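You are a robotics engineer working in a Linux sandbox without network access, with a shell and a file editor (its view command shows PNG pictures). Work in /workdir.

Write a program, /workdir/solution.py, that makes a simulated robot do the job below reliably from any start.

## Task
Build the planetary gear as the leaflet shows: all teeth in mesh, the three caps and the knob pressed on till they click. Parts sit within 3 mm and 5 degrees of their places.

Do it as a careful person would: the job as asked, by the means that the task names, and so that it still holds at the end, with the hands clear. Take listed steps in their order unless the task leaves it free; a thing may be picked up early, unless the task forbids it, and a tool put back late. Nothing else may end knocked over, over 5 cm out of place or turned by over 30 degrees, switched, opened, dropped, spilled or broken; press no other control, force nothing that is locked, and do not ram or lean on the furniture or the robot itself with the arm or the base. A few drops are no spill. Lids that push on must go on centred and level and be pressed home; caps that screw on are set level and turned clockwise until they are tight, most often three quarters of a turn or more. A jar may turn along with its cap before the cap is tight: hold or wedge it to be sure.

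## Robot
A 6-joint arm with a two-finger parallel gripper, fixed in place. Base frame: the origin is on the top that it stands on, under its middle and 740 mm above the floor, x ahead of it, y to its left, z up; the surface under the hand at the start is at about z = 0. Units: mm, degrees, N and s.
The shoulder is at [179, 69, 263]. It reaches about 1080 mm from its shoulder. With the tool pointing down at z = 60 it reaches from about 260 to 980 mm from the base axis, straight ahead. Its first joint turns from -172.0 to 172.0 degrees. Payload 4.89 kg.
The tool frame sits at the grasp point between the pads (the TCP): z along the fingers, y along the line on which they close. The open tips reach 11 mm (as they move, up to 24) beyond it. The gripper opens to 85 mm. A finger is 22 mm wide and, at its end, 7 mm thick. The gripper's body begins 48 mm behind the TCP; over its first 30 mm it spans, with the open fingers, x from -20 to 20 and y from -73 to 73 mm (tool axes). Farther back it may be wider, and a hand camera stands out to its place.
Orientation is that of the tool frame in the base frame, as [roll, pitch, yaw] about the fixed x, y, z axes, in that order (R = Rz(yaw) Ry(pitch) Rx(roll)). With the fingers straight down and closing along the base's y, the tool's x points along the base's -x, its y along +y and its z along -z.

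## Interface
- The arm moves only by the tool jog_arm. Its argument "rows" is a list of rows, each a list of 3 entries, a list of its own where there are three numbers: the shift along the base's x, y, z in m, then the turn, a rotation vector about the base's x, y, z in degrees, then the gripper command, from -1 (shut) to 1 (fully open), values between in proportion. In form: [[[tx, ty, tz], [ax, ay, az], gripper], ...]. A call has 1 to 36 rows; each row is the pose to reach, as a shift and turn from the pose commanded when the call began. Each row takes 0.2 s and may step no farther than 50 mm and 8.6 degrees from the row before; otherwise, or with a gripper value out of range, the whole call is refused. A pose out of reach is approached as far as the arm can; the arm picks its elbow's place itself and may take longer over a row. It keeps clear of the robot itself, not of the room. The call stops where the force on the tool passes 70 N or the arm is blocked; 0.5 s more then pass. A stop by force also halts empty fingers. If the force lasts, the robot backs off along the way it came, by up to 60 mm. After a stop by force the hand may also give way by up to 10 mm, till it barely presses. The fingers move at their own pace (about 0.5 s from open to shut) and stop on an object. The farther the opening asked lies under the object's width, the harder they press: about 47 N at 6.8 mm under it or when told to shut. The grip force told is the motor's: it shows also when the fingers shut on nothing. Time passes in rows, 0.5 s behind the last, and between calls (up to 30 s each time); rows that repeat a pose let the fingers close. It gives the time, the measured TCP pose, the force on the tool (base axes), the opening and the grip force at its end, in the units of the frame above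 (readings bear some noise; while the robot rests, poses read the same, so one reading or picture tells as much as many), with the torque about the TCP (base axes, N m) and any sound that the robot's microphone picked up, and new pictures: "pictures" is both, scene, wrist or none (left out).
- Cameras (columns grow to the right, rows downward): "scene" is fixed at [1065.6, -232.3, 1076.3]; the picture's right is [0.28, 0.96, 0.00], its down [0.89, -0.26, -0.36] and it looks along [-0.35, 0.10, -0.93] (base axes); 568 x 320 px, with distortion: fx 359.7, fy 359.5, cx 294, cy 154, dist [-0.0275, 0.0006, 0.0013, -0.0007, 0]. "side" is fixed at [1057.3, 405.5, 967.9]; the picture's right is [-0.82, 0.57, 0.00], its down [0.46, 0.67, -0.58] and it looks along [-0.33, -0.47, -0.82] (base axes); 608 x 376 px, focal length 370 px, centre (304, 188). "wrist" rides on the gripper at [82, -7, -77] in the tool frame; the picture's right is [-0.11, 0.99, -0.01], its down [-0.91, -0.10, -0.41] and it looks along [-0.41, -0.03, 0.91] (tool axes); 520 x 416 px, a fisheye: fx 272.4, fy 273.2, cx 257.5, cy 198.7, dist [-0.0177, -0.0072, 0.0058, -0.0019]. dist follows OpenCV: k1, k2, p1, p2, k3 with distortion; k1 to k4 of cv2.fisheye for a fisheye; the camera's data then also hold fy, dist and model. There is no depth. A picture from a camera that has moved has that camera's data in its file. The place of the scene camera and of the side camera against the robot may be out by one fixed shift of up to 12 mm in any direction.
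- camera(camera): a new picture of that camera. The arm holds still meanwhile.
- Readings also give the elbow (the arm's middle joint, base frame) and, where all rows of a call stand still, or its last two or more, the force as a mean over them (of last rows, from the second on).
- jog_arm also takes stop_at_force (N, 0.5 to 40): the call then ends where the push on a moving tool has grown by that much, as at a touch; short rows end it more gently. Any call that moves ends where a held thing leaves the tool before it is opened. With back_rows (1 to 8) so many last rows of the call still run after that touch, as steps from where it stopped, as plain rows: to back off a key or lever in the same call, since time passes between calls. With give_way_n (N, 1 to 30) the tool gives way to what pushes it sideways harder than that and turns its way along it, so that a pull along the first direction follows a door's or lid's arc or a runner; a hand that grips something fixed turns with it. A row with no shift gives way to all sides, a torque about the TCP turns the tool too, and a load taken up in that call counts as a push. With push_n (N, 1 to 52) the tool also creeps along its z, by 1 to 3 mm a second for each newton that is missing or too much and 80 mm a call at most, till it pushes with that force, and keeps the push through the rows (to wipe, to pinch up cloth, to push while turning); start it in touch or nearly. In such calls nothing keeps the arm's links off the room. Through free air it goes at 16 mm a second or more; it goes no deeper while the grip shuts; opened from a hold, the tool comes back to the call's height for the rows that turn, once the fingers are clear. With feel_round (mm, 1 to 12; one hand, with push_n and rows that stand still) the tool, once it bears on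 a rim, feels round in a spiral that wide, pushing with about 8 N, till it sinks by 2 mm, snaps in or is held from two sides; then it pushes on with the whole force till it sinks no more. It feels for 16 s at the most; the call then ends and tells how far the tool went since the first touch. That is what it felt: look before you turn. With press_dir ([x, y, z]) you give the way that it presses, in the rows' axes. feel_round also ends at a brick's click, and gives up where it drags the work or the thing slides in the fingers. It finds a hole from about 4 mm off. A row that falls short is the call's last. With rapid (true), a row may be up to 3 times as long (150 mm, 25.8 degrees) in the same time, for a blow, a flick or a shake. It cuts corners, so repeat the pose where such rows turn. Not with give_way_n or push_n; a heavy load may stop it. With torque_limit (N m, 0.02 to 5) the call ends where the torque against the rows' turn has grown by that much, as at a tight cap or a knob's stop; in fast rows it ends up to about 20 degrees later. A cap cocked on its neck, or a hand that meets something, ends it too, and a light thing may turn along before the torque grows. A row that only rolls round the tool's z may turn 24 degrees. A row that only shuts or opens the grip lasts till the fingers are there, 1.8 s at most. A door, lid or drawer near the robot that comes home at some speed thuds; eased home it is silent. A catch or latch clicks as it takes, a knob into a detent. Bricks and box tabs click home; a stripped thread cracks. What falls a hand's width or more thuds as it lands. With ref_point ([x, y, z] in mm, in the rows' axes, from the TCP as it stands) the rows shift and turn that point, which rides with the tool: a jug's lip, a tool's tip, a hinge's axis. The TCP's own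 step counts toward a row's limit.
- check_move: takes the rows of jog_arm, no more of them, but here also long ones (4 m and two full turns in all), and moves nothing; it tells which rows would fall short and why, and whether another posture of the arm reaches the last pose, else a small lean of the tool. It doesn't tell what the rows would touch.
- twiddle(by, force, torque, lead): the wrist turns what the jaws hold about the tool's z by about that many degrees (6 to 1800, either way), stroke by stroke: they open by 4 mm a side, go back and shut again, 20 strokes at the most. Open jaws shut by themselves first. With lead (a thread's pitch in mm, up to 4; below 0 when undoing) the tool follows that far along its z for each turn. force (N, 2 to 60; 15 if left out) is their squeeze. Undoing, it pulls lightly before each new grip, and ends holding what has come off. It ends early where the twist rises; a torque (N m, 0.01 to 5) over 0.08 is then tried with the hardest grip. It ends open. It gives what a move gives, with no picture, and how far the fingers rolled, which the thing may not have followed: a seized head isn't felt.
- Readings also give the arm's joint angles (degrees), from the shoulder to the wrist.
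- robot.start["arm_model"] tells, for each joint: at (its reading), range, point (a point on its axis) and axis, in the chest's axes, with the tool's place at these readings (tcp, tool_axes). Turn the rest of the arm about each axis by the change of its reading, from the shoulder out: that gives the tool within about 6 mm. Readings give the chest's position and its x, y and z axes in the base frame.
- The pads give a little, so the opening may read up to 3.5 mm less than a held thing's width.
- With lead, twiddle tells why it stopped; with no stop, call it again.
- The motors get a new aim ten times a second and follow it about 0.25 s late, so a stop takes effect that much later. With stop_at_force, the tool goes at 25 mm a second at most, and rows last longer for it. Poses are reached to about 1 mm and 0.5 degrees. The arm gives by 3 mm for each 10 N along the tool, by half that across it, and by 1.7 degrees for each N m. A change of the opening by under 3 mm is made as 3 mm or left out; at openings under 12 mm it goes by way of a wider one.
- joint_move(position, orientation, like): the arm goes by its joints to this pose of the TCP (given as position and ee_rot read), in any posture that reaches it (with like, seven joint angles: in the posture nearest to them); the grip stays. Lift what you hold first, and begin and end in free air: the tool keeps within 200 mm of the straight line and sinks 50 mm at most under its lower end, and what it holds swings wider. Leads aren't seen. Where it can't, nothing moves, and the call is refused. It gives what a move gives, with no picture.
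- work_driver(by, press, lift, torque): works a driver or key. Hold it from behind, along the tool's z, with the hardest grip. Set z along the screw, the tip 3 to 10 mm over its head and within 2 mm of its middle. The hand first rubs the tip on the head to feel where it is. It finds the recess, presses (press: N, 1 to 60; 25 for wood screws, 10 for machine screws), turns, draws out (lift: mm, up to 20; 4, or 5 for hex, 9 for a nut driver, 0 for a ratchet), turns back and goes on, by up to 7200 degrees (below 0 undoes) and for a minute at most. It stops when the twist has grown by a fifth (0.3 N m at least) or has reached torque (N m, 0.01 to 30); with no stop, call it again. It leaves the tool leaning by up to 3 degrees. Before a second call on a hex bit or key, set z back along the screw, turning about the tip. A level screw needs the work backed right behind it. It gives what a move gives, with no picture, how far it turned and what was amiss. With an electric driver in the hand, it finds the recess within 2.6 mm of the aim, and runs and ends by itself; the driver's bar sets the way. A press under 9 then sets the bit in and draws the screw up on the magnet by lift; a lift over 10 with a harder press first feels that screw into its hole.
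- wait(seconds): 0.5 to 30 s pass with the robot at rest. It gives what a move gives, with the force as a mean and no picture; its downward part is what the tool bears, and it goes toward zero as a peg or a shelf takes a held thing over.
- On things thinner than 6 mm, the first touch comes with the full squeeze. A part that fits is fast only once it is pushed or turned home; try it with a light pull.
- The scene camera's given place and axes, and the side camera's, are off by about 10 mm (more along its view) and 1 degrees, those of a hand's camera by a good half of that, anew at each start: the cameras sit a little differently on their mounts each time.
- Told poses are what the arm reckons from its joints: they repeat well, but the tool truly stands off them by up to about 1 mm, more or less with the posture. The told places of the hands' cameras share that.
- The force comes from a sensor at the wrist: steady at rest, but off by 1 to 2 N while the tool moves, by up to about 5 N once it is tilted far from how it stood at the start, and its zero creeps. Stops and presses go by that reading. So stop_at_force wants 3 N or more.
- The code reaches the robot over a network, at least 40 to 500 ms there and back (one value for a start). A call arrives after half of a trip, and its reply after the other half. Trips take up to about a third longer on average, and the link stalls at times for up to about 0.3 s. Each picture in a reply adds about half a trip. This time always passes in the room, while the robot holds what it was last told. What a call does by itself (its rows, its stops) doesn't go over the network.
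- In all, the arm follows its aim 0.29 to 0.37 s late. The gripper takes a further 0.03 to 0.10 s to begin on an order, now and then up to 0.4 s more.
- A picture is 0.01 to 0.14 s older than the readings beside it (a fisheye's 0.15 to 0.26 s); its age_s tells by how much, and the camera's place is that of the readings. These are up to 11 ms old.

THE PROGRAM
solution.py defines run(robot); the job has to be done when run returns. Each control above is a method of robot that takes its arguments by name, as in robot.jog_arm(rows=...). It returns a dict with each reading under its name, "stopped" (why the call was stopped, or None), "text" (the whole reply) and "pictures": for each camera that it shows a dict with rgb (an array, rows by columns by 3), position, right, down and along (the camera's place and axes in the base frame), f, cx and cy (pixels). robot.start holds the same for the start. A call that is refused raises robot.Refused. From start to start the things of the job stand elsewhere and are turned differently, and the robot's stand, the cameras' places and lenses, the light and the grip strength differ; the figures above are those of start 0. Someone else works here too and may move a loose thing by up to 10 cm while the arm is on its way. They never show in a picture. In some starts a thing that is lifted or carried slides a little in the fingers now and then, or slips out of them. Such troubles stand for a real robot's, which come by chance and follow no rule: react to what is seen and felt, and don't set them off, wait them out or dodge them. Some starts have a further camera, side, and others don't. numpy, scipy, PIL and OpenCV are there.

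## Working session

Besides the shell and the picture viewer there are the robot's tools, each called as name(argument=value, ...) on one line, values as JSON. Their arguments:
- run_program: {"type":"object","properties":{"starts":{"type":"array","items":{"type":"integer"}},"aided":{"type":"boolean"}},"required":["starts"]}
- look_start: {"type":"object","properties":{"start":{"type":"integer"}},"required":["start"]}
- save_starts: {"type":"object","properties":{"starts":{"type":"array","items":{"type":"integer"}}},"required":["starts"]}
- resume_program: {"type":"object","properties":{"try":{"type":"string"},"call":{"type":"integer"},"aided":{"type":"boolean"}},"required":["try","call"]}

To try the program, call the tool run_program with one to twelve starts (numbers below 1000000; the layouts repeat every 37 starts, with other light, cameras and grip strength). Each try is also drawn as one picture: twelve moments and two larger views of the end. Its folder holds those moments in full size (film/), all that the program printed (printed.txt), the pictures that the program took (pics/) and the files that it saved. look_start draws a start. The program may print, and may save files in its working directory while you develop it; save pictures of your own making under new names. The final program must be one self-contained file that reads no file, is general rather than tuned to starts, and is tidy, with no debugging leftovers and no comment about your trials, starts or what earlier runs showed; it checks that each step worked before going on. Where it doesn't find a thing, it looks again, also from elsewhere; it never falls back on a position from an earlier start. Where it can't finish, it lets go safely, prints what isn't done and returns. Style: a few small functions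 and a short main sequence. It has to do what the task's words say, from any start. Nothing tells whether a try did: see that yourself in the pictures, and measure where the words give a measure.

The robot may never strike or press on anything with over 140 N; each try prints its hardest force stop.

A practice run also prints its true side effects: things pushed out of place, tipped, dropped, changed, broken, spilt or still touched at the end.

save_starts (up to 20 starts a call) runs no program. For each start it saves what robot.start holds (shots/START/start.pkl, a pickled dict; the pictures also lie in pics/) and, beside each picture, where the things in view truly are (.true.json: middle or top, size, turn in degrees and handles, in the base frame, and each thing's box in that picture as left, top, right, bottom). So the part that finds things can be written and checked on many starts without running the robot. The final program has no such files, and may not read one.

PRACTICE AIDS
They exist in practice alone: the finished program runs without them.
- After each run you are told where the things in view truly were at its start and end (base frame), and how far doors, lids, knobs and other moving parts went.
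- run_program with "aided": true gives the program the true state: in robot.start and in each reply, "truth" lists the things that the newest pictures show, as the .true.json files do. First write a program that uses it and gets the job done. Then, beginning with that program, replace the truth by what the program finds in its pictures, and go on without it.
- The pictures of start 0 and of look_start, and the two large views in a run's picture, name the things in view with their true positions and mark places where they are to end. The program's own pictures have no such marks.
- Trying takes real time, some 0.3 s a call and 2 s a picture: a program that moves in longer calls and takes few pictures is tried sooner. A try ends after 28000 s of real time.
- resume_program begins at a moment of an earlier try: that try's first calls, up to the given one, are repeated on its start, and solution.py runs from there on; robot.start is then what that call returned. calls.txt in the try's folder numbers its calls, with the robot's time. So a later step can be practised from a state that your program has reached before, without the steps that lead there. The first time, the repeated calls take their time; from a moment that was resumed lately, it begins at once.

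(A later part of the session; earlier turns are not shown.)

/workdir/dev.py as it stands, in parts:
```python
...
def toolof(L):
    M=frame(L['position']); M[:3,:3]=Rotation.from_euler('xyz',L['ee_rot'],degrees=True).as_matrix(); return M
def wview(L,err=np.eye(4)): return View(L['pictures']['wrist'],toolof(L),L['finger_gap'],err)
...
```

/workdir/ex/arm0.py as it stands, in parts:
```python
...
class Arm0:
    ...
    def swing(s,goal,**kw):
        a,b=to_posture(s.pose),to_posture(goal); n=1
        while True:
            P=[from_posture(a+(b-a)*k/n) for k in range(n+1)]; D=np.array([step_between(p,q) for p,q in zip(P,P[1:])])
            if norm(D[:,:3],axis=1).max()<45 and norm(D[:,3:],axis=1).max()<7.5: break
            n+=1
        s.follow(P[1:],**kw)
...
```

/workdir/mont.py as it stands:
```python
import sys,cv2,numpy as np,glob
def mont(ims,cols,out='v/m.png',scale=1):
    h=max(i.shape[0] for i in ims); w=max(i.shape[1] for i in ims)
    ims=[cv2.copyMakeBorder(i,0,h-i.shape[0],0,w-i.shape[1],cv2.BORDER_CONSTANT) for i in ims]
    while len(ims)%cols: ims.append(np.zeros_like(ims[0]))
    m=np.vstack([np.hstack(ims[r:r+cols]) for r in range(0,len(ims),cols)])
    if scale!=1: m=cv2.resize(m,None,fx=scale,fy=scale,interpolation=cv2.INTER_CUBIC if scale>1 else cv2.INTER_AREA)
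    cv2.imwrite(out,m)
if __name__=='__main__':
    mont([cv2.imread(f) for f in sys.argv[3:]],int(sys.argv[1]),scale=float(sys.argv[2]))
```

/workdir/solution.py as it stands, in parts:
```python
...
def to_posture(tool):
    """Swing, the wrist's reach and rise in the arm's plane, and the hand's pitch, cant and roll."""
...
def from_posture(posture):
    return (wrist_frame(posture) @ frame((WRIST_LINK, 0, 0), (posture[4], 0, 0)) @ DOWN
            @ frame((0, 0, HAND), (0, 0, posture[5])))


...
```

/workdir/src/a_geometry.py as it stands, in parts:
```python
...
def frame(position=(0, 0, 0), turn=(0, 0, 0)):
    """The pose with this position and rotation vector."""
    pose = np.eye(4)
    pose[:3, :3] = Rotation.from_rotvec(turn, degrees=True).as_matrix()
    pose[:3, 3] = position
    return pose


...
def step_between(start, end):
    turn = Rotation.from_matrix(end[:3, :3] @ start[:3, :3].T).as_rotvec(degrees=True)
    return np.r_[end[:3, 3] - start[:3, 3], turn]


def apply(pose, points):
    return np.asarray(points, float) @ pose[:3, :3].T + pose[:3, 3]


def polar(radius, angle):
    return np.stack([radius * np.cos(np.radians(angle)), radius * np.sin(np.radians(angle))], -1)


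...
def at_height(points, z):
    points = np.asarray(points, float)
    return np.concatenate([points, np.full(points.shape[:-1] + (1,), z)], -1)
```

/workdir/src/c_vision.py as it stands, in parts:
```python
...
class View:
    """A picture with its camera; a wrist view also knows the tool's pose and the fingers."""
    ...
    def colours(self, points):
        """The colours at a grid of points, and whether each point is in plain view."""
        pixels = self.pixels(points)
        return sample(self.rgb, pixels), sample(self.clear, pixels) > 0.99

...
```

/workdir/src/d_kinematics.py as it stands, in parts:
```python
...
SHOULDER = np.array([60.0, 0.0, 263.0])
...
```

View /workdir/v/m.png

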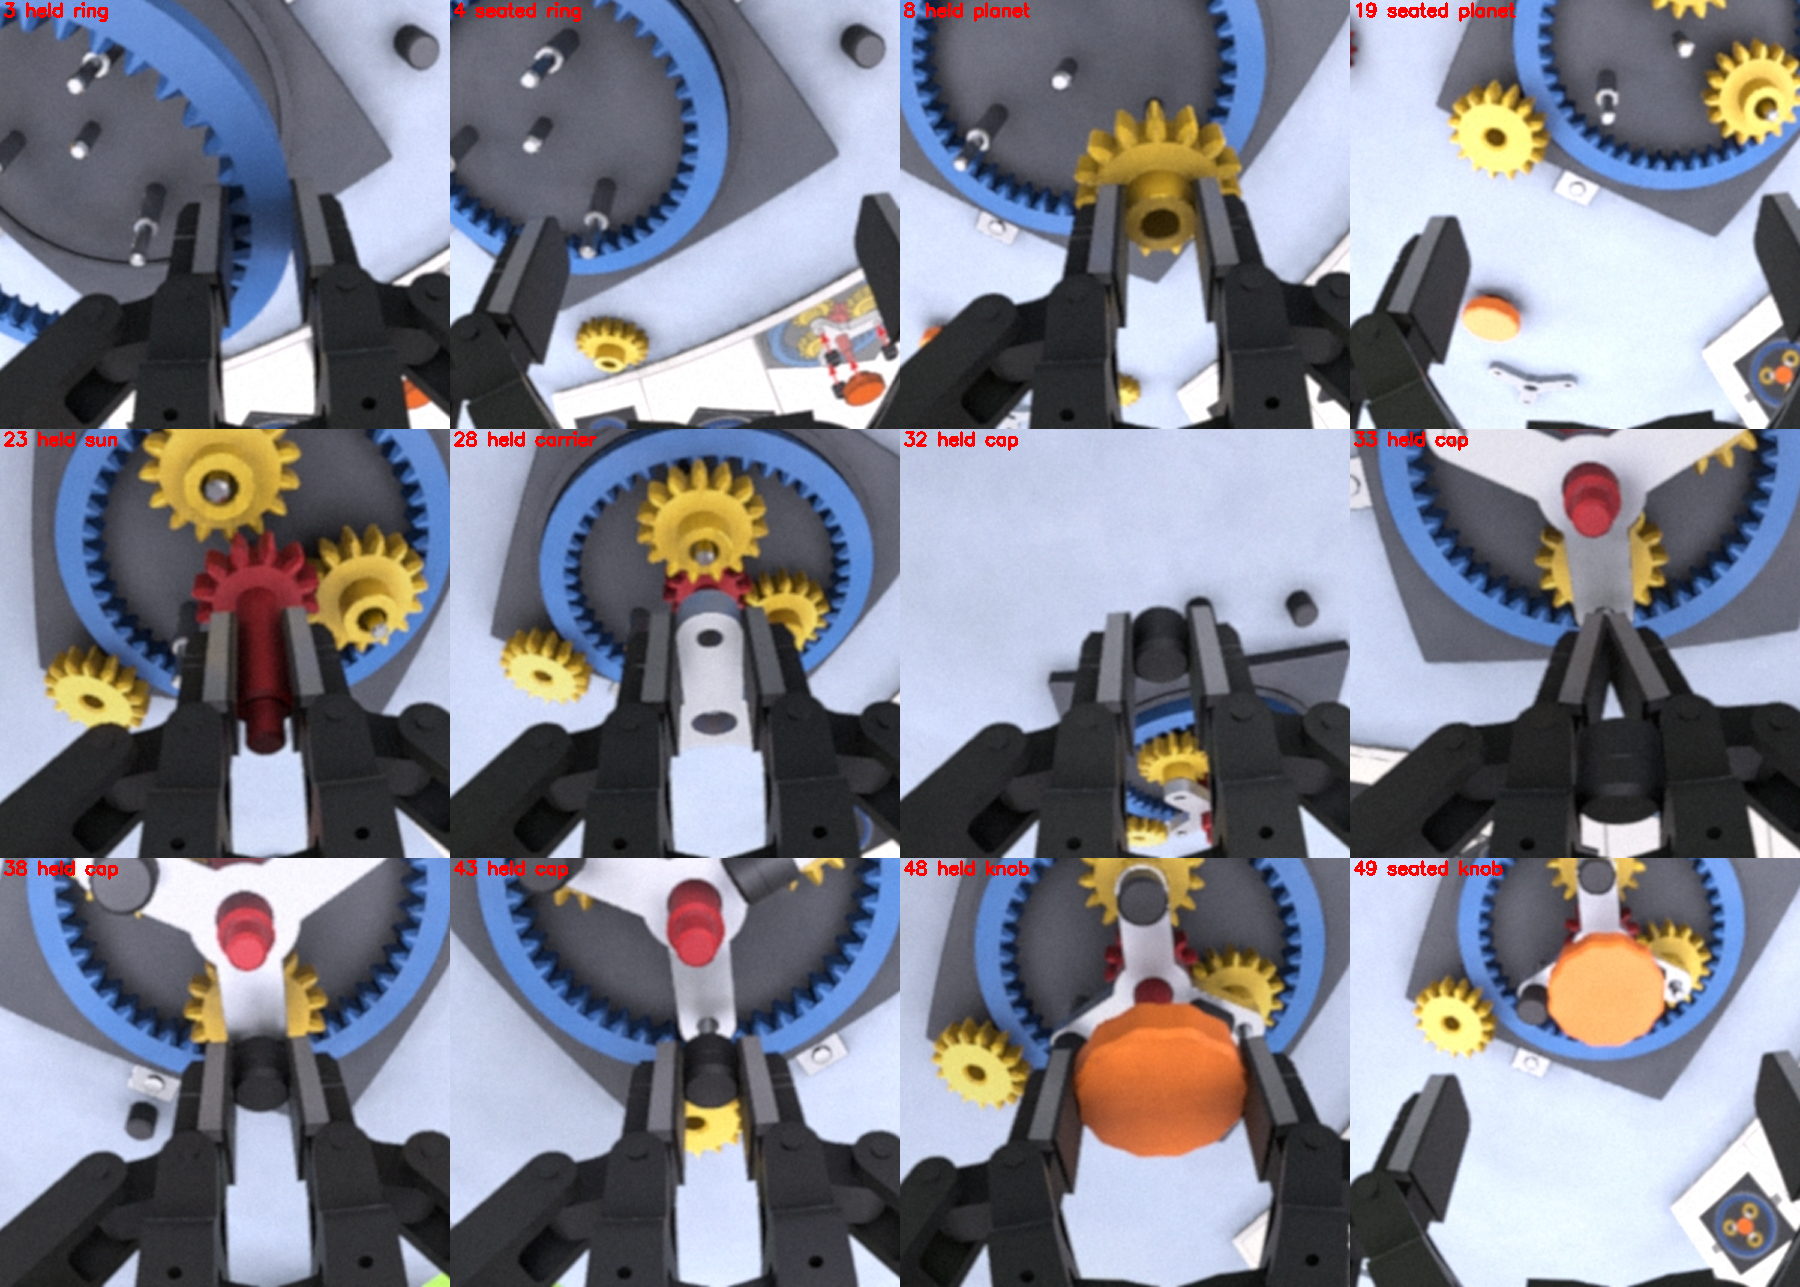

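```bash
cd /workdir; cat > t4.py <<'E'
from dev import *
S=pickle.load(open('runs/003_start33/shots.pkl','rb'))
ims=[]
LF=frame((595,-522,-5),(0,0,2))@frame((-100,0,0))
for i in (1,2):
    v=View(S[i][1]['pictures']['wrist']); v.pose=frame((1.3,3,1))@v.pose
    a,b=np.meshgrid(np.linspace(.55,-.55,551),np.linspace(.85,-.05,451))
    P=apply(LF,np.stack([b*np.cos(np.radians(55)),a,b*np.sin(np.radians(55))],-1)*436)
    im=v.colours(P)[0][...,::-1].astype(np.uint8).copy()
    for u in range(25,551,50):
        for w in range(25,451,50): cv2.circle(im,(u,w),2,(0,255,0),-1)
    ims.append(im)
mont(ims,2)
E
python3 t4.py
```

```text
(no output)
```

View /workdir/v/m.png

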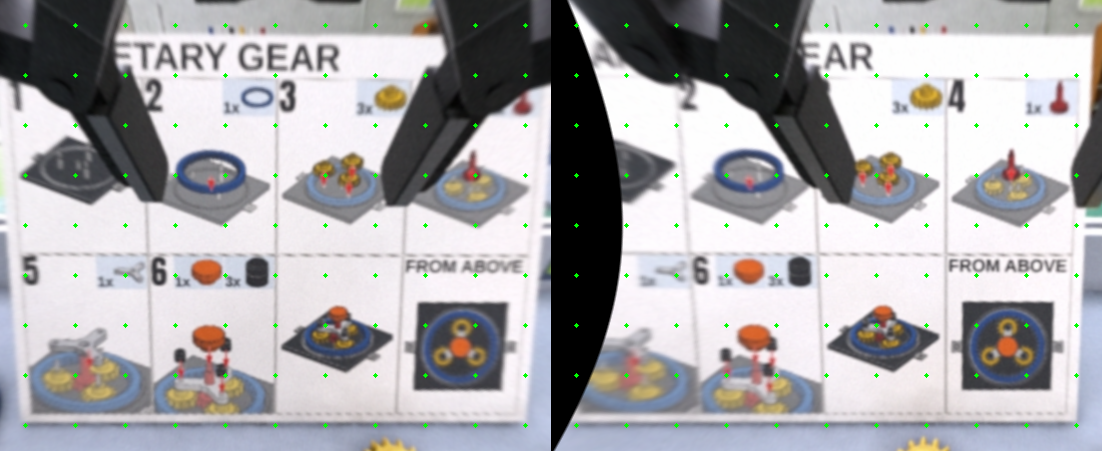

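```bash
cd /workdir; cat > src/e_survey.py <<'E'
# ---------------------------------------------------------------- finding things roughly

LEAFLET_SLOPE, LEAFLET_LENGTH, LEAFLET_DEPTH = 60, 0.73, 0.47   # lengths as parts of its width
# Its print as blots: place across and up, half width and height, darkness.
LEAFLET_PRINT = [(0.36, 0.49, .10, .05, .8), (0.12, 0.46, .09, .06, .55), (-0.12, 0.46, .09, .055, .5),
                 (-0.36, 0.45, .09, .05, .4), (0.36, 0.08, .12, .07, .4), (0.12, 0.07, .12, .07, .45),
                 (-0.12, 0.17, .09, .05, .8), (-0.36, 0.16, .10, .09, .8), (0.18, 0.69, .33, .022, .5)]


def grid(centre, half, cell):
    marks = np.arange(-half, half + cell / 2, cell)
    return np.stack(np.meshgrid(marks, marks), -1) + centre


def peaks(score, width):
    """Row and column of each local maximum, the highest first."""
    rows, columns = np.nonzero((score == cv2.dilate(score, np.ones((width, width)))) & (score > 0))
    return sorted(zip(rows, columns), key=lambda at: -score[at])


def plate_guesses(views):
    """Places of dark grey, plain patches of the plate's size on lighter ground, best first."""
    ground, cell = grid(SHOULDER[:2], 1100, 10), 10
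    total = np.zeros(ground.shape[:2], np.float32)
    for view in views:
        rgb, shown = view.colours(at_height(ground, 0))
        light = np.log(rgb.mean(2) + 5)
        tint = cv2.blur(np.log((rgb.max(2) + 5) / (rgb.min(2) + 5)), (11, 11))
        inner = cv2.blur(light, (11, 11))
        spread = np.sqrt(np.abs(cv2.blur(light ** 2, (11, 11)) - inner ** 2))
        around = [np.roll(cv2.blur(light, (3, 3)), np.round(polar(160 / cell, a)).astype(int), (0, 1))
                  for a in range(0, 360, 30)]
        score = np.minimum(np.sort(around, 0)[2] - inner, 0.5) - spread - np.maximum(tint - 0.3, 0)
        total += cv2.dilate(np.maximum(score, 0) * cv2.erode(shown.astype(np.float32), np.ones((11, 11))),
                            np.ones((3, 3)))
    distance = norm(ground - SHOULDER[:2], axis=-1)
    total = cv2.GaussianBlur(total * ((distance > 300) & (distance < 950)), (0, 0), 2)
    return [ground[at] for at in peaks(total, 21)[:3]]


def leaflet_face(values, across, up):
    """Points on the face of a leaflet given as x, y of its foot, the way it leans, and its width."""
    back, z = np.moveaxis(polar(up, LEAFLET_SLOPE), -1, 0)
    return apply(frame((*values[:2], 0), (0, 0, values[2])), np.stack([back, across, z], -1) * values[3])


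def find_leaflet(views, plate, bench_z):
    """Matches the leaflet's print all round the plate; gives its foot's frame, width and the match."""
    across, up = np.meshgrid(np.linspace(-.49, .49, 40), np.linspace(.01, LEAFLET_LENGTH - .01, 30))
    ink = sum(dark / (1 + (((across - a) / w) ** 2 + ((up - u) / h) ** 2) ** 3) for a, u, w, h, dark in LEAFLET_PRINT)

    def mismatch(values):
        total = 0
        for view in views:
            rgb, shown = view.colours(leaflet_face(values, across, up) + (0, 0, bench_z))
            if shown.mean() > 0.2:
                light = rgb.mean(2)[shown]
                total += np.cov(light, ink[shown])[0, 1] / (light.std() + 1) / ink[shown].std() * shown.mean()
        return total

    guesses = [(*(plate[:2, 3] + polar(away, way) + polar(aside, way + 90)), way, 420)
               for way, away, aside in product(range(0, 360, 9), range(110, 330, 20), range(-150, 151, 25))]
    fits = [minimize(mismatch, guess, method="Nelder-Mead", options=dict(
        initial_simplex=guess + np.vstack([np.zeros(4), np.diag((12, 12, 4, 20))]), xatol=1, fatol=0.002))
        for guess in sorted(guesses, key=mismatch)[:8]]
    best = min(fits, key=lambda fit: fit.fun)
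    return frame((*best.x[:2], bench_z), (0, 0, best.x[2])), best.x[3], -best.fun


E
cat > t5.py <<'E'
from dev import *
out={}
for i in range(40):
    d=pickle.load(open(f'shots/{i}/start.pkl','rb'))
    V={c:(View(p) if c!='wrist' else wview(d)) for c,p in d['pictures'].items()}
    g=plate_guesses(list(V.values()))[0]; out[i]=g
    e=[[int(norm(q-g)) for q in plate_guesses([V[c] for c in cs])[:2]] for cs in (['scene'],['scene','wrist'])]
    L=[t for f in glob.glob(f'shots/{i}/pics/*.true.json') for t in json.load(open(f))['things'] if 'leaf' in t['name']]
    t=time.time(); F,W,sc=find_leaflet([V['scene']],frame((*g,0)),-5); s=f'{sc:.2f} W{W:.0f} plate in leaf {apply(inv(F),(*g,0))[:2].round()}'
    if L:
        T=frame(L[0]['centre'],(0,0,L[0]['yaw']+90))@frame((-L[0]['size'][1]/2,0,0)); s+=f" err {step_between(np.eye(4),inv(T)@F)[[0,1,5]].round()} {W-L[0]['size'][0]:.0f}"
    print(i,g,int(norm(g-(60,0))),e,s,round(time.time()-t,1))
pickle.dump(out,open('ex/plates.pkl','wb'))
E
python3 t5.py
```

```text
0 [620. -60.] 563 [[36, 709], [10, 709]] 0.73 W445 plate in leaf [-170.   51.] 1.5
1 [760. 170.] 720 [[10, 1296], [10, 266]] 0.80 W409 plate in leaf [-224.   48.] err [10. 18.  0.] -5 1.5
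2 [ 510. -200.] 492 [[0], [0, 326]] 0.77 W408 plate in leaf [-195.  -87.] 1.5
3 [ 550. -280.] 564 [[676, 10], [10, 676]] 0.77 W431 plate in leaf [-224.    1.] err [35.  2. -2.] -11 1.5
4 [ 670. -160.] 630 [[10, 1127], [10, 344]] 0.81 W390 plate in leaf [-220.   32.] err [  9. -27.  -0.] 2 1.5
5 [ 560. -220.] 546 [[0, 331], [0, 331]] 0.52 W409 plate in leaf [-187.   -7.] err [-11. -10.   1.] -18 1.5
6 [210. 570.] 589 [[10], [0, 323]] 0.69 W421 plate in leaf [-217.    3.] err [27.  3.  0.] 4 1.5
7 [ 230. -590.] 614 [[20, 1374], [0, 1374]] 0.77 W409 plate in leaf [-198.  -14.] 1.5
8 [770. 230.] 746 [[10, 474], [10, 316]] 0.79 W397 plate in leaf [-216.  -14.] err [ 6.  0. -1.] 3 1.4
9 [760. 230.] 736 [[10, 1440], [10, 1440]] 0.79 W459 plate in leaf [-188.  -13.] err [-1. 22.  3.] 9 1.4
10 [680. -70.] 623 [[31, 532], [10, 532]] 0.58 W426 plate in leaf [-202.   34.] err [15. -8.  2.] 4 1.4
11 [ 550. -190.] 525 [[14], [10]] 0.75 W412 plate in leaf [-177.   -2.] 1.5
12 [670.  50.] 612 [[64, 1213], [10, 1213]] 0.78 W428 plate in leaf [-151.   85.] 1.5
13 [710. 250.] 696 [[31], [10]] 0.55 W391 plate in leaf [-188.   49.] err [  3. -40.   1.] -0 1.5
14 [680. 340.] 707 [[10, 493], [0, 493]] 0.50 W413 plate in leaf [-198.    7.] err [  3. -16.   1.] 2 1.4
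15 [720. 300.] 724 [[28, 1332], [0, 1332]] 0.77 W415 plate in leaf [-227. -114.] err [ 47. -23.   0.] 14 1.5
16 [720. 210.] 692 [[10, 490], [10, 470]] 0.54 W391 plate in leaf [-223.   -5.] err [16.  8. -1.] 2 1.5
17 [200. 630.] 645 [[14, 1263], [14, 1263]] 0.78 W396 plate in leaf [-191.   94.] err [-10.   3.   1.] 3 1.5
18 [660. 280.] 662 [[10, 624], [28, 624]] 0.80 W432 plate in leaf [-195.  -76.] err [ 6.  3. -1.] 1 1.5
19 [670. 220.] 648 [[10, 521], [0, 521]] 0.55 W395 plate in leaf [-211.   19.] err [16. -7.  2.] -5 1.4
20 [680. 300.] 688 [[22, 544], [22, 544]] 0.78 W402 plate in leaf [-152.  -29.] err [-11.  10.   1.] 3 1.5
21 [700. 290.] 702 [[10, 510], [10, 510]] 0.76 W386 plate in leaf [-207.    1.] err [ 8. 12.  1.] -5 1.4
22 [ 430. -590.] 696 [[28, 594], [10, 594]] 0.72 W445 plate in leaf [-162.   27.] err [-12.   5.   0.] -10 1.4
23 [ 550. -260.] 554 [[14, 283], [0, 283]] 0.48 W431 plate in leaf [-206.   27.] err [ 9. 14. -1.] -4 1.5
24 [ 500. -240.] 501 [[10, 538], [10, 538]] 0.75 W403 plate in leaf [-209.   -4.] 1.4
25 [690. 260.] 681 [[10], [0, 468]] 0.72 W386 plate in leaf [-210.  144.] err [-2.  4.  0.] -6 1.5
26 [ 550. -290.] 569 [[36], [30]] 0.74 W392 plate in leaf [-205.  -30.] 1.5
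27 [ 550. -110.] 502 [[1028, 10], [10, 1028]] 0.78 W445 plate in leaf [-212.  -43.] err [  9. -14.   1.] -4 1.4
28 [760. 270.] 750 [[22, 450], [14, 450]] 0.58 W428 plate in leaf [-192.  -23.] err [-23.  15.  -1.] 2 1.5
29 [750. 160.] 708 [[1137, 14], [1137, 14]] 0.79 W406 plate in leaf [-180. -109.] err [2. 9. 1.] 9 1.4
30 [ 550. -260.] 554 [[22, 421], [10, 421]] 0.76 W412 plate in leaf [-176.   76.] 1.5
31 [ 480. -320.] 528 [[36, 408], [14, 773]] 0.69 W413 plate in leaf [-231.  -14.] 1.5
32 [680. 220.] 657 [[30, 488], [30, 488]] 0.75 W432 plate in leaf [-160.   10.] err [-18.  -8.   0.] -7 1.4
33 [ 320. -500.] 563 [[10, 820], [10, 820]] 0.79 W438 plate in leaf [-191.   23.] err [17. 10.  1.] 2 1.4
34 [ 640. -210.] 616 [[31, 496], [22, 496]] 0.65 W431 plate in leaf [-166.   -5.] err [-3. 10. -0.] -4 1.5
35 [770. 130.] 721 [[31, 481], [20, 382]] 0.80 W408 plate in leaf [-197. -119.] err [ 8. 14. -1.] -1 1.5
36 [ 540. -170.] 509 [[10, 458], [10, 458]] 0.55 W407 plate in leaf [-204.  -80.] err [-13.  -9.   1.] -7 1.4
37 [630. -60.] 573 [[20, 624], [10, 624]] 0.49 W444 plate in leaf [-195.   73.] err [ 29. -17.   1.] -8 1.5
38 [750. 180.] 713 [[0, 600], [0, 600]] 0.76 W408 plate in leaf [-217.   59.] 1.5
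39 [ 500. -250.] 506 [[0, 572], [50, 572]] 0.63 W411 plate in leaf [-172.  -78.] err [ 18. -13.   0.] -8 1.5
```

```bash
cd /workdir; cat > t6.py <<'E'
from dev import *
from collections import defaultdict
C=defaultdict(list); ims=[]
KN={'ring gear':'ring','planet gear':'planet','sun gear':'sun','planet carrier':'carrier','axle cap':'cap','drive knob':'knob'}
for i in range(40):
    d=pickle.load(open(f'shots/{i}/start.pkl','rb')); v=wview(d)
    for t in json.load(open(f'shots/{i}/pics/000_wrist.true.json'))['things']:
        if t['name'] not in KN: continue
        k=KN[t['name']]; c=np.array(t['centre'],float)
        if norm(c[:2]-v.pose[:2,3])>420: continue
        if k=='ring': P=at_height(c[:2]+polar(72*t['size'][0]/156,np.arange(0,360,20)),c[2]+6)
        elif k=='carrier': P=at_height(c[:2]+polar(10,t['yaw']-90)+polar(22,t['yaw']+90+np.arange(3)*120),c[2]+5)
        else: P=at_height(c[:2]+polar({'cap':2,'planet':14,'sun':3,'knob':8}[k],np.arange(0,360,40)),c[2])
        rgb,ok=v.colours(P[None]); bg,ok2=v.colours(at_height(c[:2]+polar(t['size'][0]/2+40,np.arange(0,360,10)),c[2])[None])
        if ok.all():
            a=np.median(rgb[0],0); b=np.median(bg[ok2],0); r=np.log((a+5)/(b+5)); C[k].append([r[0]-r[1],r[1]-r[2],np.log(a.mean()/b.mean()),b.mean()])
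    ims.append(d['pictures']['wrist']['rgb'][...,::-1])
for k,a in C.items(): print(k,len(a),*[np.percentile(np.array(a)[:,j],[0,10,50,90,100]) for j in range(4)])
mont(ims[:20],5,scale=.7)
E
python3 t6.py
```

```text
ring 18 [-0.45 -0.35 -0.27 -0.13 -0.11] [-0.46 -0.36 -0.26 -0.17 -0.15] [-0.38 -0.33 -0.18 -0.05 -0.04] [129.38 147.84 168.44 204.35 213.86]
cap 54 [-0.19 -0.02  0.02  0.04  0.05] [-0.04 -0.01  0.01  0.03  0.06] [-1.8  -1.49 -0.71 -0.3  -0.03] [121.8  139.   166.54 207.29 227.09]
planet 48 [0.01 0.09 0.17 0.26 0.3 ] [0.   0.55 0.97 1.21 1.69] [-0.4  -0.27 -0.1   0.06  0.2 ] [118.31 141.96 161.91 203.74 225.53]
carrier 12 [-0.01  0.01  0.03  0.07  0.11] [-0.    0.    0.02  0.05  0.07] [-0.37 -0.21  0.15  0.39  0.55] [127.59 146.84 160.1  188.96 202.77]
sun 15 [0.1  0.61 1.12 1.44 1.68] [-0.22 -0.16 -0.02  0.38  0.59] [-1.08 -0.96 -0.78 -0.43 -0.07] [121.45 143.19 159.95 204.27 207.03]
knob 22 [0.14 0.25 0.37 0.55 0.63] [0.2  0.27 0.52 0.82 0.96] [-0.58 -0.2   0.01  0.13  0.14] [132.9  138.32 161.13 183.94 213.95]
```

View /workdir/v/m.png

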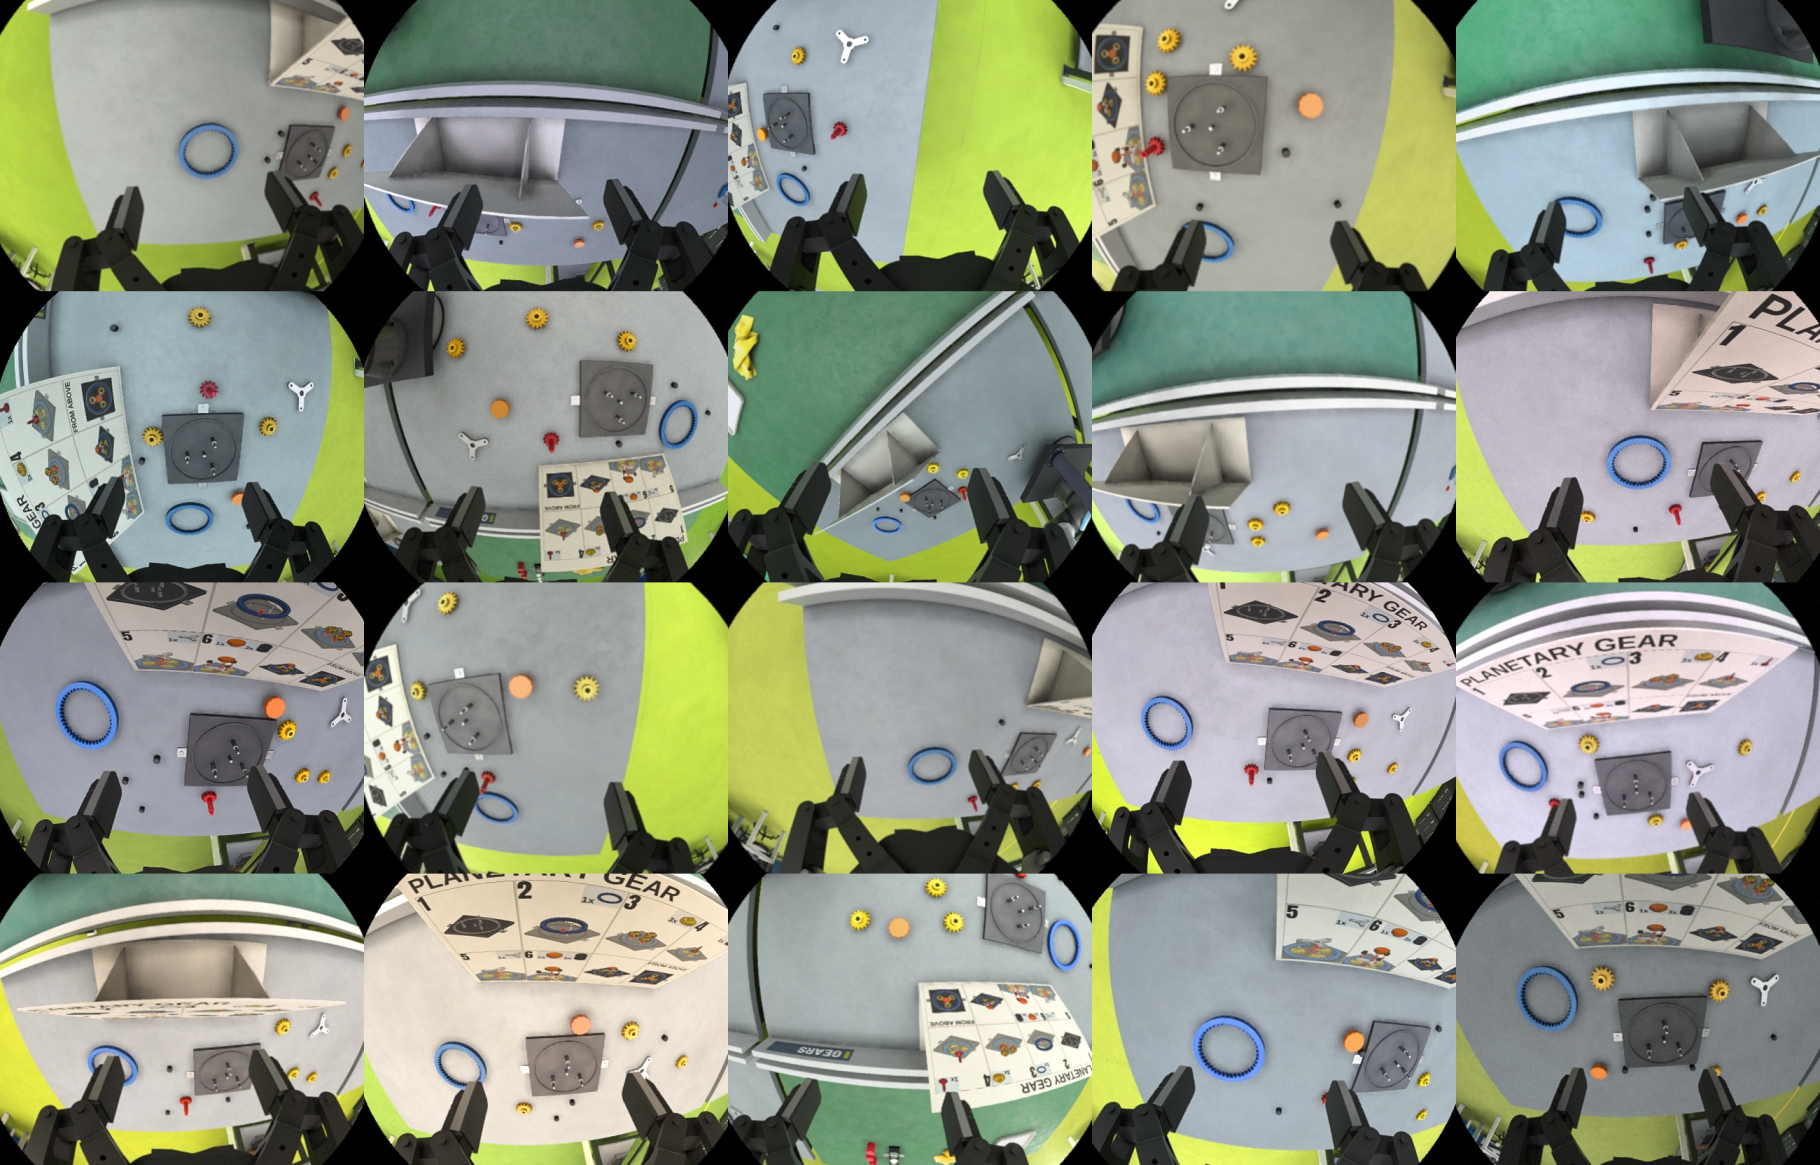

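```bash
cd /workdir; cat > t7.py <<'E'
from dev import *
S=pickle.load(open('runs/004_start33/shots.pkl','rb'))
for n,L in S[24:]: print(n,L['position'],L['ee_rot'],to_posture(toolof(L)),L['joint angles'],L['t'])
E
python3 t7.py; tail -12 runs/004_start33/calls.txt
cat > ex/e5.py <<'E'
def run(robot):
    a=Arm0(robot)
    def go(q,tag,**k):
        g=from_posture(np.array(q,float)); a.swing(g,tag=tag,**k); print('    off',step_between(g,a.pose),a.L['joint angles'])
    go([-78,650,129,0,0,0],'a')
    for u in (795,650,780,800,805): go([-78,u,129,0,0,0],str(u))
    go([-78,700,50,25,0,0],'b'); go([-78,810,50,25,0,0],'c'); go([-78,810,0,25,0,170],'d'); go([-78,700,50,25,0,0],'e')
    go([-20,300,200,0,0,0],'f'); go([30,160,150,-20,0,0],'g'); go([30,150,100,-25,20,150],'h');go([30,150,100,-25,-20,150],'i')
E
cat src/[a-d]_*.py ex/arm0.py ex/e5.py > solution.py
```

```text
sun [106.8, -617.6, 44.9] [179.9, 21.9, 149.7] [-106.65  457.83   -2.83    5.31   21.28  -75.37] [-106.7, 37.8, 0.0, 112.0, 155.0, 68.7, -75.5] 78.3
planet [453.2, -775.3, 84.2] [179.9, -12.3, 120.0] [-71.33 813.23  78.58 -12.09  -2.3  -11.07] [-71.3, 82.7, 0.0, 3.7, 74.3, 92.3, -11.0] 85.1
planet [444.0, -757.2, 68.5] [179.8, 7.7, 119.9] [-72.73 706.45  32.31   7.47   1.87 -12.52] [-72.7, 58.6, 0.0, 60.2, 126.3, 88.1, -12.6] 88.1
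planet [436.8, -744.4, 69.6] [180.0, 29.7, 120.1] [-74.5  614.43 -31.51  28.9    7.18 -12.75] [-74.5, 53.8, 0.0, 82.4, 165.1, 82.9, -12.7] 90.1
knob [321.8, -783.9, 79.0] [-180.0, -12.2, 149.8] [-78.2  756.12  66.85  -8.23  -9.04 -47.35] [-78.2, 64.2, 0.0, 43.4, 99.3, 99.1, -47.3] 95.6
knob [303.9, -774.5, 64.3] [179.9, 7.6, 149.8] [-83.89 677.75  33.44   4.44   6.18 -53.45] [-83.9, 54.9, 0.0, 67.7, 127.0, 83.8, -53.5] 97.5
knob [290.3, -767.1, 64.3] [179.8, 29.7, 149.6] [-90.61 609.47 -15.44  15.64  25.58 -56.69] [-90.6, 51.7, 0.0, 83.6, 151.0, 64.4, -56.7] 99.5
carrier [394.0, -895.8, 99.1] [179.9, 22.7, 114.0] [-78.9  759.8   21.63  22.16   5.04 -11.93] [-78.9, 67.7, 0.0, 43.1, 133.0, 84.9, -12.0] 105.2
carrier [387.6, -883.2, 69.3] [179.8, 29.8, 114.0] [-79.62 723.67 -32.27  29.06   6.92 -11.88] [-79.6, 66.2, 0.0, 55.2, 150.4, 83.1, -11.9] 106.8
carrier [375.4, -855.3, 69.2] [179.0, -2.4, -60.9] [-78.15 791.02  43.43   2.59  -0.24 162.77] [-78.2, 73.3, 0.0, 28.3, 104.1, 90.2, 162.8] 115.3
39 91.6 s jog_arm
40 93.7 s jog_arm
41 95.6 s jog_arm
42 97.5 s jog_arm
43 99.5 s jog_arm
44 101.1 s jog_arm
45 103.3 s jog_arm
46 105.2 s jog_arm
47 106.8 s jog_arm
48 108.6 s jog_arm
49 111.6 s jog_arm
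50 115.3 s jog_arm
```

run_program(starts=[33], aided=true)

```text
start 33: the program ran to its end; ended at 46 s after 18 calls; force stops 0; side effects: none; picture: runs/007_start33/film.png
truly, at the start (base frame, mm): ring gear middle [457.0, -206.0, 2.0], turned 110.0 degrees; planet gear middle [455.0, -616.0, 9.0], turned 29.0 degrees; planet gear middle [448.0, -765.0, 9.0], turned -167.0 degrees; planet gear middle [189.0, -663.0, 9.0], turned 51.0 degrees; sun gear middle [120.0, -625.0, 31.0], turned 75.0 degrees; planet carrier middle [398.0, -904.0, 0.0], turned -161.0 degrees; axle cap middle [296.0, -378.0, 3.0], turned -100.0 degrees; axle cap middle [272.0, -314.0, 3.0], turned -3.0 degrees; axle cap middle [358.0, -380.0, 3.0], turned 15.0 degrees; drive knob middle [308.0, -782.0, 8.0], turned 86.0 degrees; gear leaflet middle [595.0, -522.0, 133.0], turned -88.0 degrees
truly, at the end (base frame, mm): ring gear middle [457.0, -206.0, 2.0], turned 110.0 degrees; planet gear middle [455.0, -616.0, 9.0], turned 29.0 degrees; planet gear middle [448.0, -765.0, 9.0], turned -167.0 degrees; planet gear middle [189.0, -663.0, 9.0], turned 51.0 degrees; sun gear middle [120.0, -625.0, 31.0], turned 75.0 degrees; planet carrier middle [398.0, -904.0, 0.0], turned -161.0 degrees; axle cap middle [296.0, -378.0, 3.0], turned -100.0 degrees; axle cap middle [272.0, -314.0, 3.0], turned -3.0 degrees; axle cap middle [358.0, -380.0, 3.0], turned 15.0 degrees; drive knob middle [308.0, -782.0, 8.0], turned 86.0 degrees
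a t 3.3 [346.3, -705.4, 150.0] [179.9, 0.1, 101.9] F [-0.1, 0.3, -0.1] gap 85.3 0.1  
    off [-0.71  0.35  0.   -0.08 -0.12 -0.1 ] [-78.1, 44.5, 0.0, 71.8, 116.4, 89.9, 0.0]
795 t 5.0 [377.7, -847.4, 149.4] [-179.9, -0.2, 102.0] F [-0.5, 0.4, -0.4] gap 85.3 0.0  
    off [ 0.55  0.18 -0.6   0.17  0.14  0.  ] [-77.9, 72.0, 0.0, 18.4, 90.1, 90.1, 0.0]
650 t 6.7 [347.3, -705.8, 151.0] [-180.0, 0.2, 102.0] F [0.1, 0.0, 0.0] gap 85.3 0.0  
    off [ 0.29 -0.05  1.   -0.2  -0.04 -0.  ] [-78.0, 44.5, 0.0, 71.8, 116.4, 90.0, 0.0]
780 t 8.1 [374.5, -832.9, 149.8] [-179.9, -0.3, 102.0] F [-0.7, 0.4, 0.5] gap 85.3 0.1  
    off [ 0.47  0.01 -0.2   0.27  0.16  0.  ] [-78.0, 67.0, 0.0, 28.5, 95.2, 90.1, 0.0]
800 t 9.1 [378.0, -852.0, 150.2] [-179.9, -0.1, 102.0] F [0.5, -0.3, -0.3] gap 85.3 0.1  
    off [-0.19  0.47  0.2   0.08  0.12  0.  ] [-78.0, 73.8, 0.0, 14.6, 88.3, 90.1, 0.0]
805 t 10.2 [378.9, -858.0, 150.6] [-179.9, 0.0, 102.0] F [-0.4, 0.5, 0.6] gap 85.3 0.0  
    off [-0.33 -0.64  0.6  -0.02  0.1  -0.  ] [-78.0, 77.9, 0.0, 6.1, 84.0, 90.1, 0.0]
b t 11.9 [377.3, -845.9, 135.8] [-180.0, 25.3, 102.1] F [0.2, -1.0, 1.4] gap 85.3 0.1  
    off [ 0.58 -0.37 -0.14 -0.29 -0.06  0.1 ] [-78.0, 56.5, 0.0, 61.8, 143.6, 90.0, -0.1]
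c t 13.5 [399.4, -952.9, 135.5] [180.0, 25.0, 102.0] F [1.1, 0.1, 1.8] gap 85.3 0.1  
    off [-0.19  0.23 -0.44  0.   -0.   -0.  ] [-78.0, 79.9, 0.0, 13.7, 118.6, 90.0, 0.0]
d t 19.9 [399.6, -953.0, 86.2] [175.4, -24.5, -66.9] F [0.9, -0.2, 1.0] gap 85.3 0.1  
    off [0.01 0.13 0.26 0.1  0.01 0.1 ] [-78.0, 82.8, 0.0, 14.8, 122.6, 89.9, 169.9]
e t 26.2 [377.0, -845.9, 135.7] [180.0, 25.2, 101.9] F [0.1, -0.1, 1.5] gap 85.3 0.0  
    off [ 0.28 -0.37 -0.24 -0.2  -0.04 -0.1 ] [-78.0, 56.5, 0.0, 61.7, 143.5, 90.0, 0.1]
f t 33.9 [481.6, -11.2, 220.5] [-179.8, -0.1, 160.1] F [-0.6, 0.0, 0.2] gap 85.3 0.0  
    off [-0.11 -0.31 -0.5  -0.15  0.16  0.1 ] [-19.9, -2.7, 0.0, 127.7, 124.8, 90.2, 0.0]
g t 37.9 [141.9, 202.2, 151.3] [-179.9, -20.0, -150.2] F [-0.3, 0.9, 1.2] gap 85.3 0.0  
    off [ 0.64  0.55 -0.09 -0.08 -0.05 -0.17] [30.0, -19.2, 0.0, 149.1, 109.9, 90.0, 0.2]
h t 43.8 [76.8, 260.4, 114.9] [-150.7, 12.3, 58.8] F [-1.4, 0.6, 0.4] gap 85.3 0.1  
    off [ 0.02  0.41  0.26 -0.15 -0.02  0.09] [30.2, -10.8, 0.0, 154.8, 119.0, 70.0, 150.2]
i t 45.8 [158.9, 117.6, 114.2] [176.6, 31.0, 63.4] F [0.5, -0.1, 1.2] gap 85.3 0.1  
    off [-0.65  0.97 -0.44  0.52  0.16 -0.23] [29.7, -11.1, 0.0, 155.1, 119.1, 109.6, 149.8]
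```

```bash
cd /workdir; head -8 runs/007_start33/printed.txt | cut -c1-400
```

```text
a t 3.3 [346.3, -705.4, 150.0] [179.9, 0.1, 101.9] F [-0.1, 0.3, -0.1] gap 85.3 0.1  
    off [-0.71  0.35  0.   -0.08 -0.12 -0.1 ] [-78.1, 44.5, 0.0, 71.8, 116.4, 89.9, 0.0]
795 t 5.0 [377.7, -847.4, 149.4] [-179.9, -0.2, 102.0] F [-0.5, 0.4, -0.4] gap 85.3 0.0  
    off [ 0.55  0.18 -0.6   0.17  0.14  0.  ] [-77.9, 72.0, 0.0, 18.4, 90.1, 90.1, 0.0]
650 t 6.7 [347.3, -705.8, 151.0] [-180.0, 0.2, 102.0] F [0.1, 0.0, 0.0] gap 85.3 0.0  
    off [ 0.29 -0.05  1.   -0.2  -0.04 -0.  ] [-78.0, 44.5, 0.0, 71.8, 116.4, 90.0, 0.0]
780 t 8.1 [374.5, -832.9, 149.8] [-179.9, -0.3, 102.0] F [-0.7, 0.4, 0.5] gap 85.3 0.1  
    off [ 0.47  0.01 -0.2   0.27  0.16  0.  ] [-78.0, 67.0, 0.0, 28.5, 95.2, 90.1, 0.0]
```

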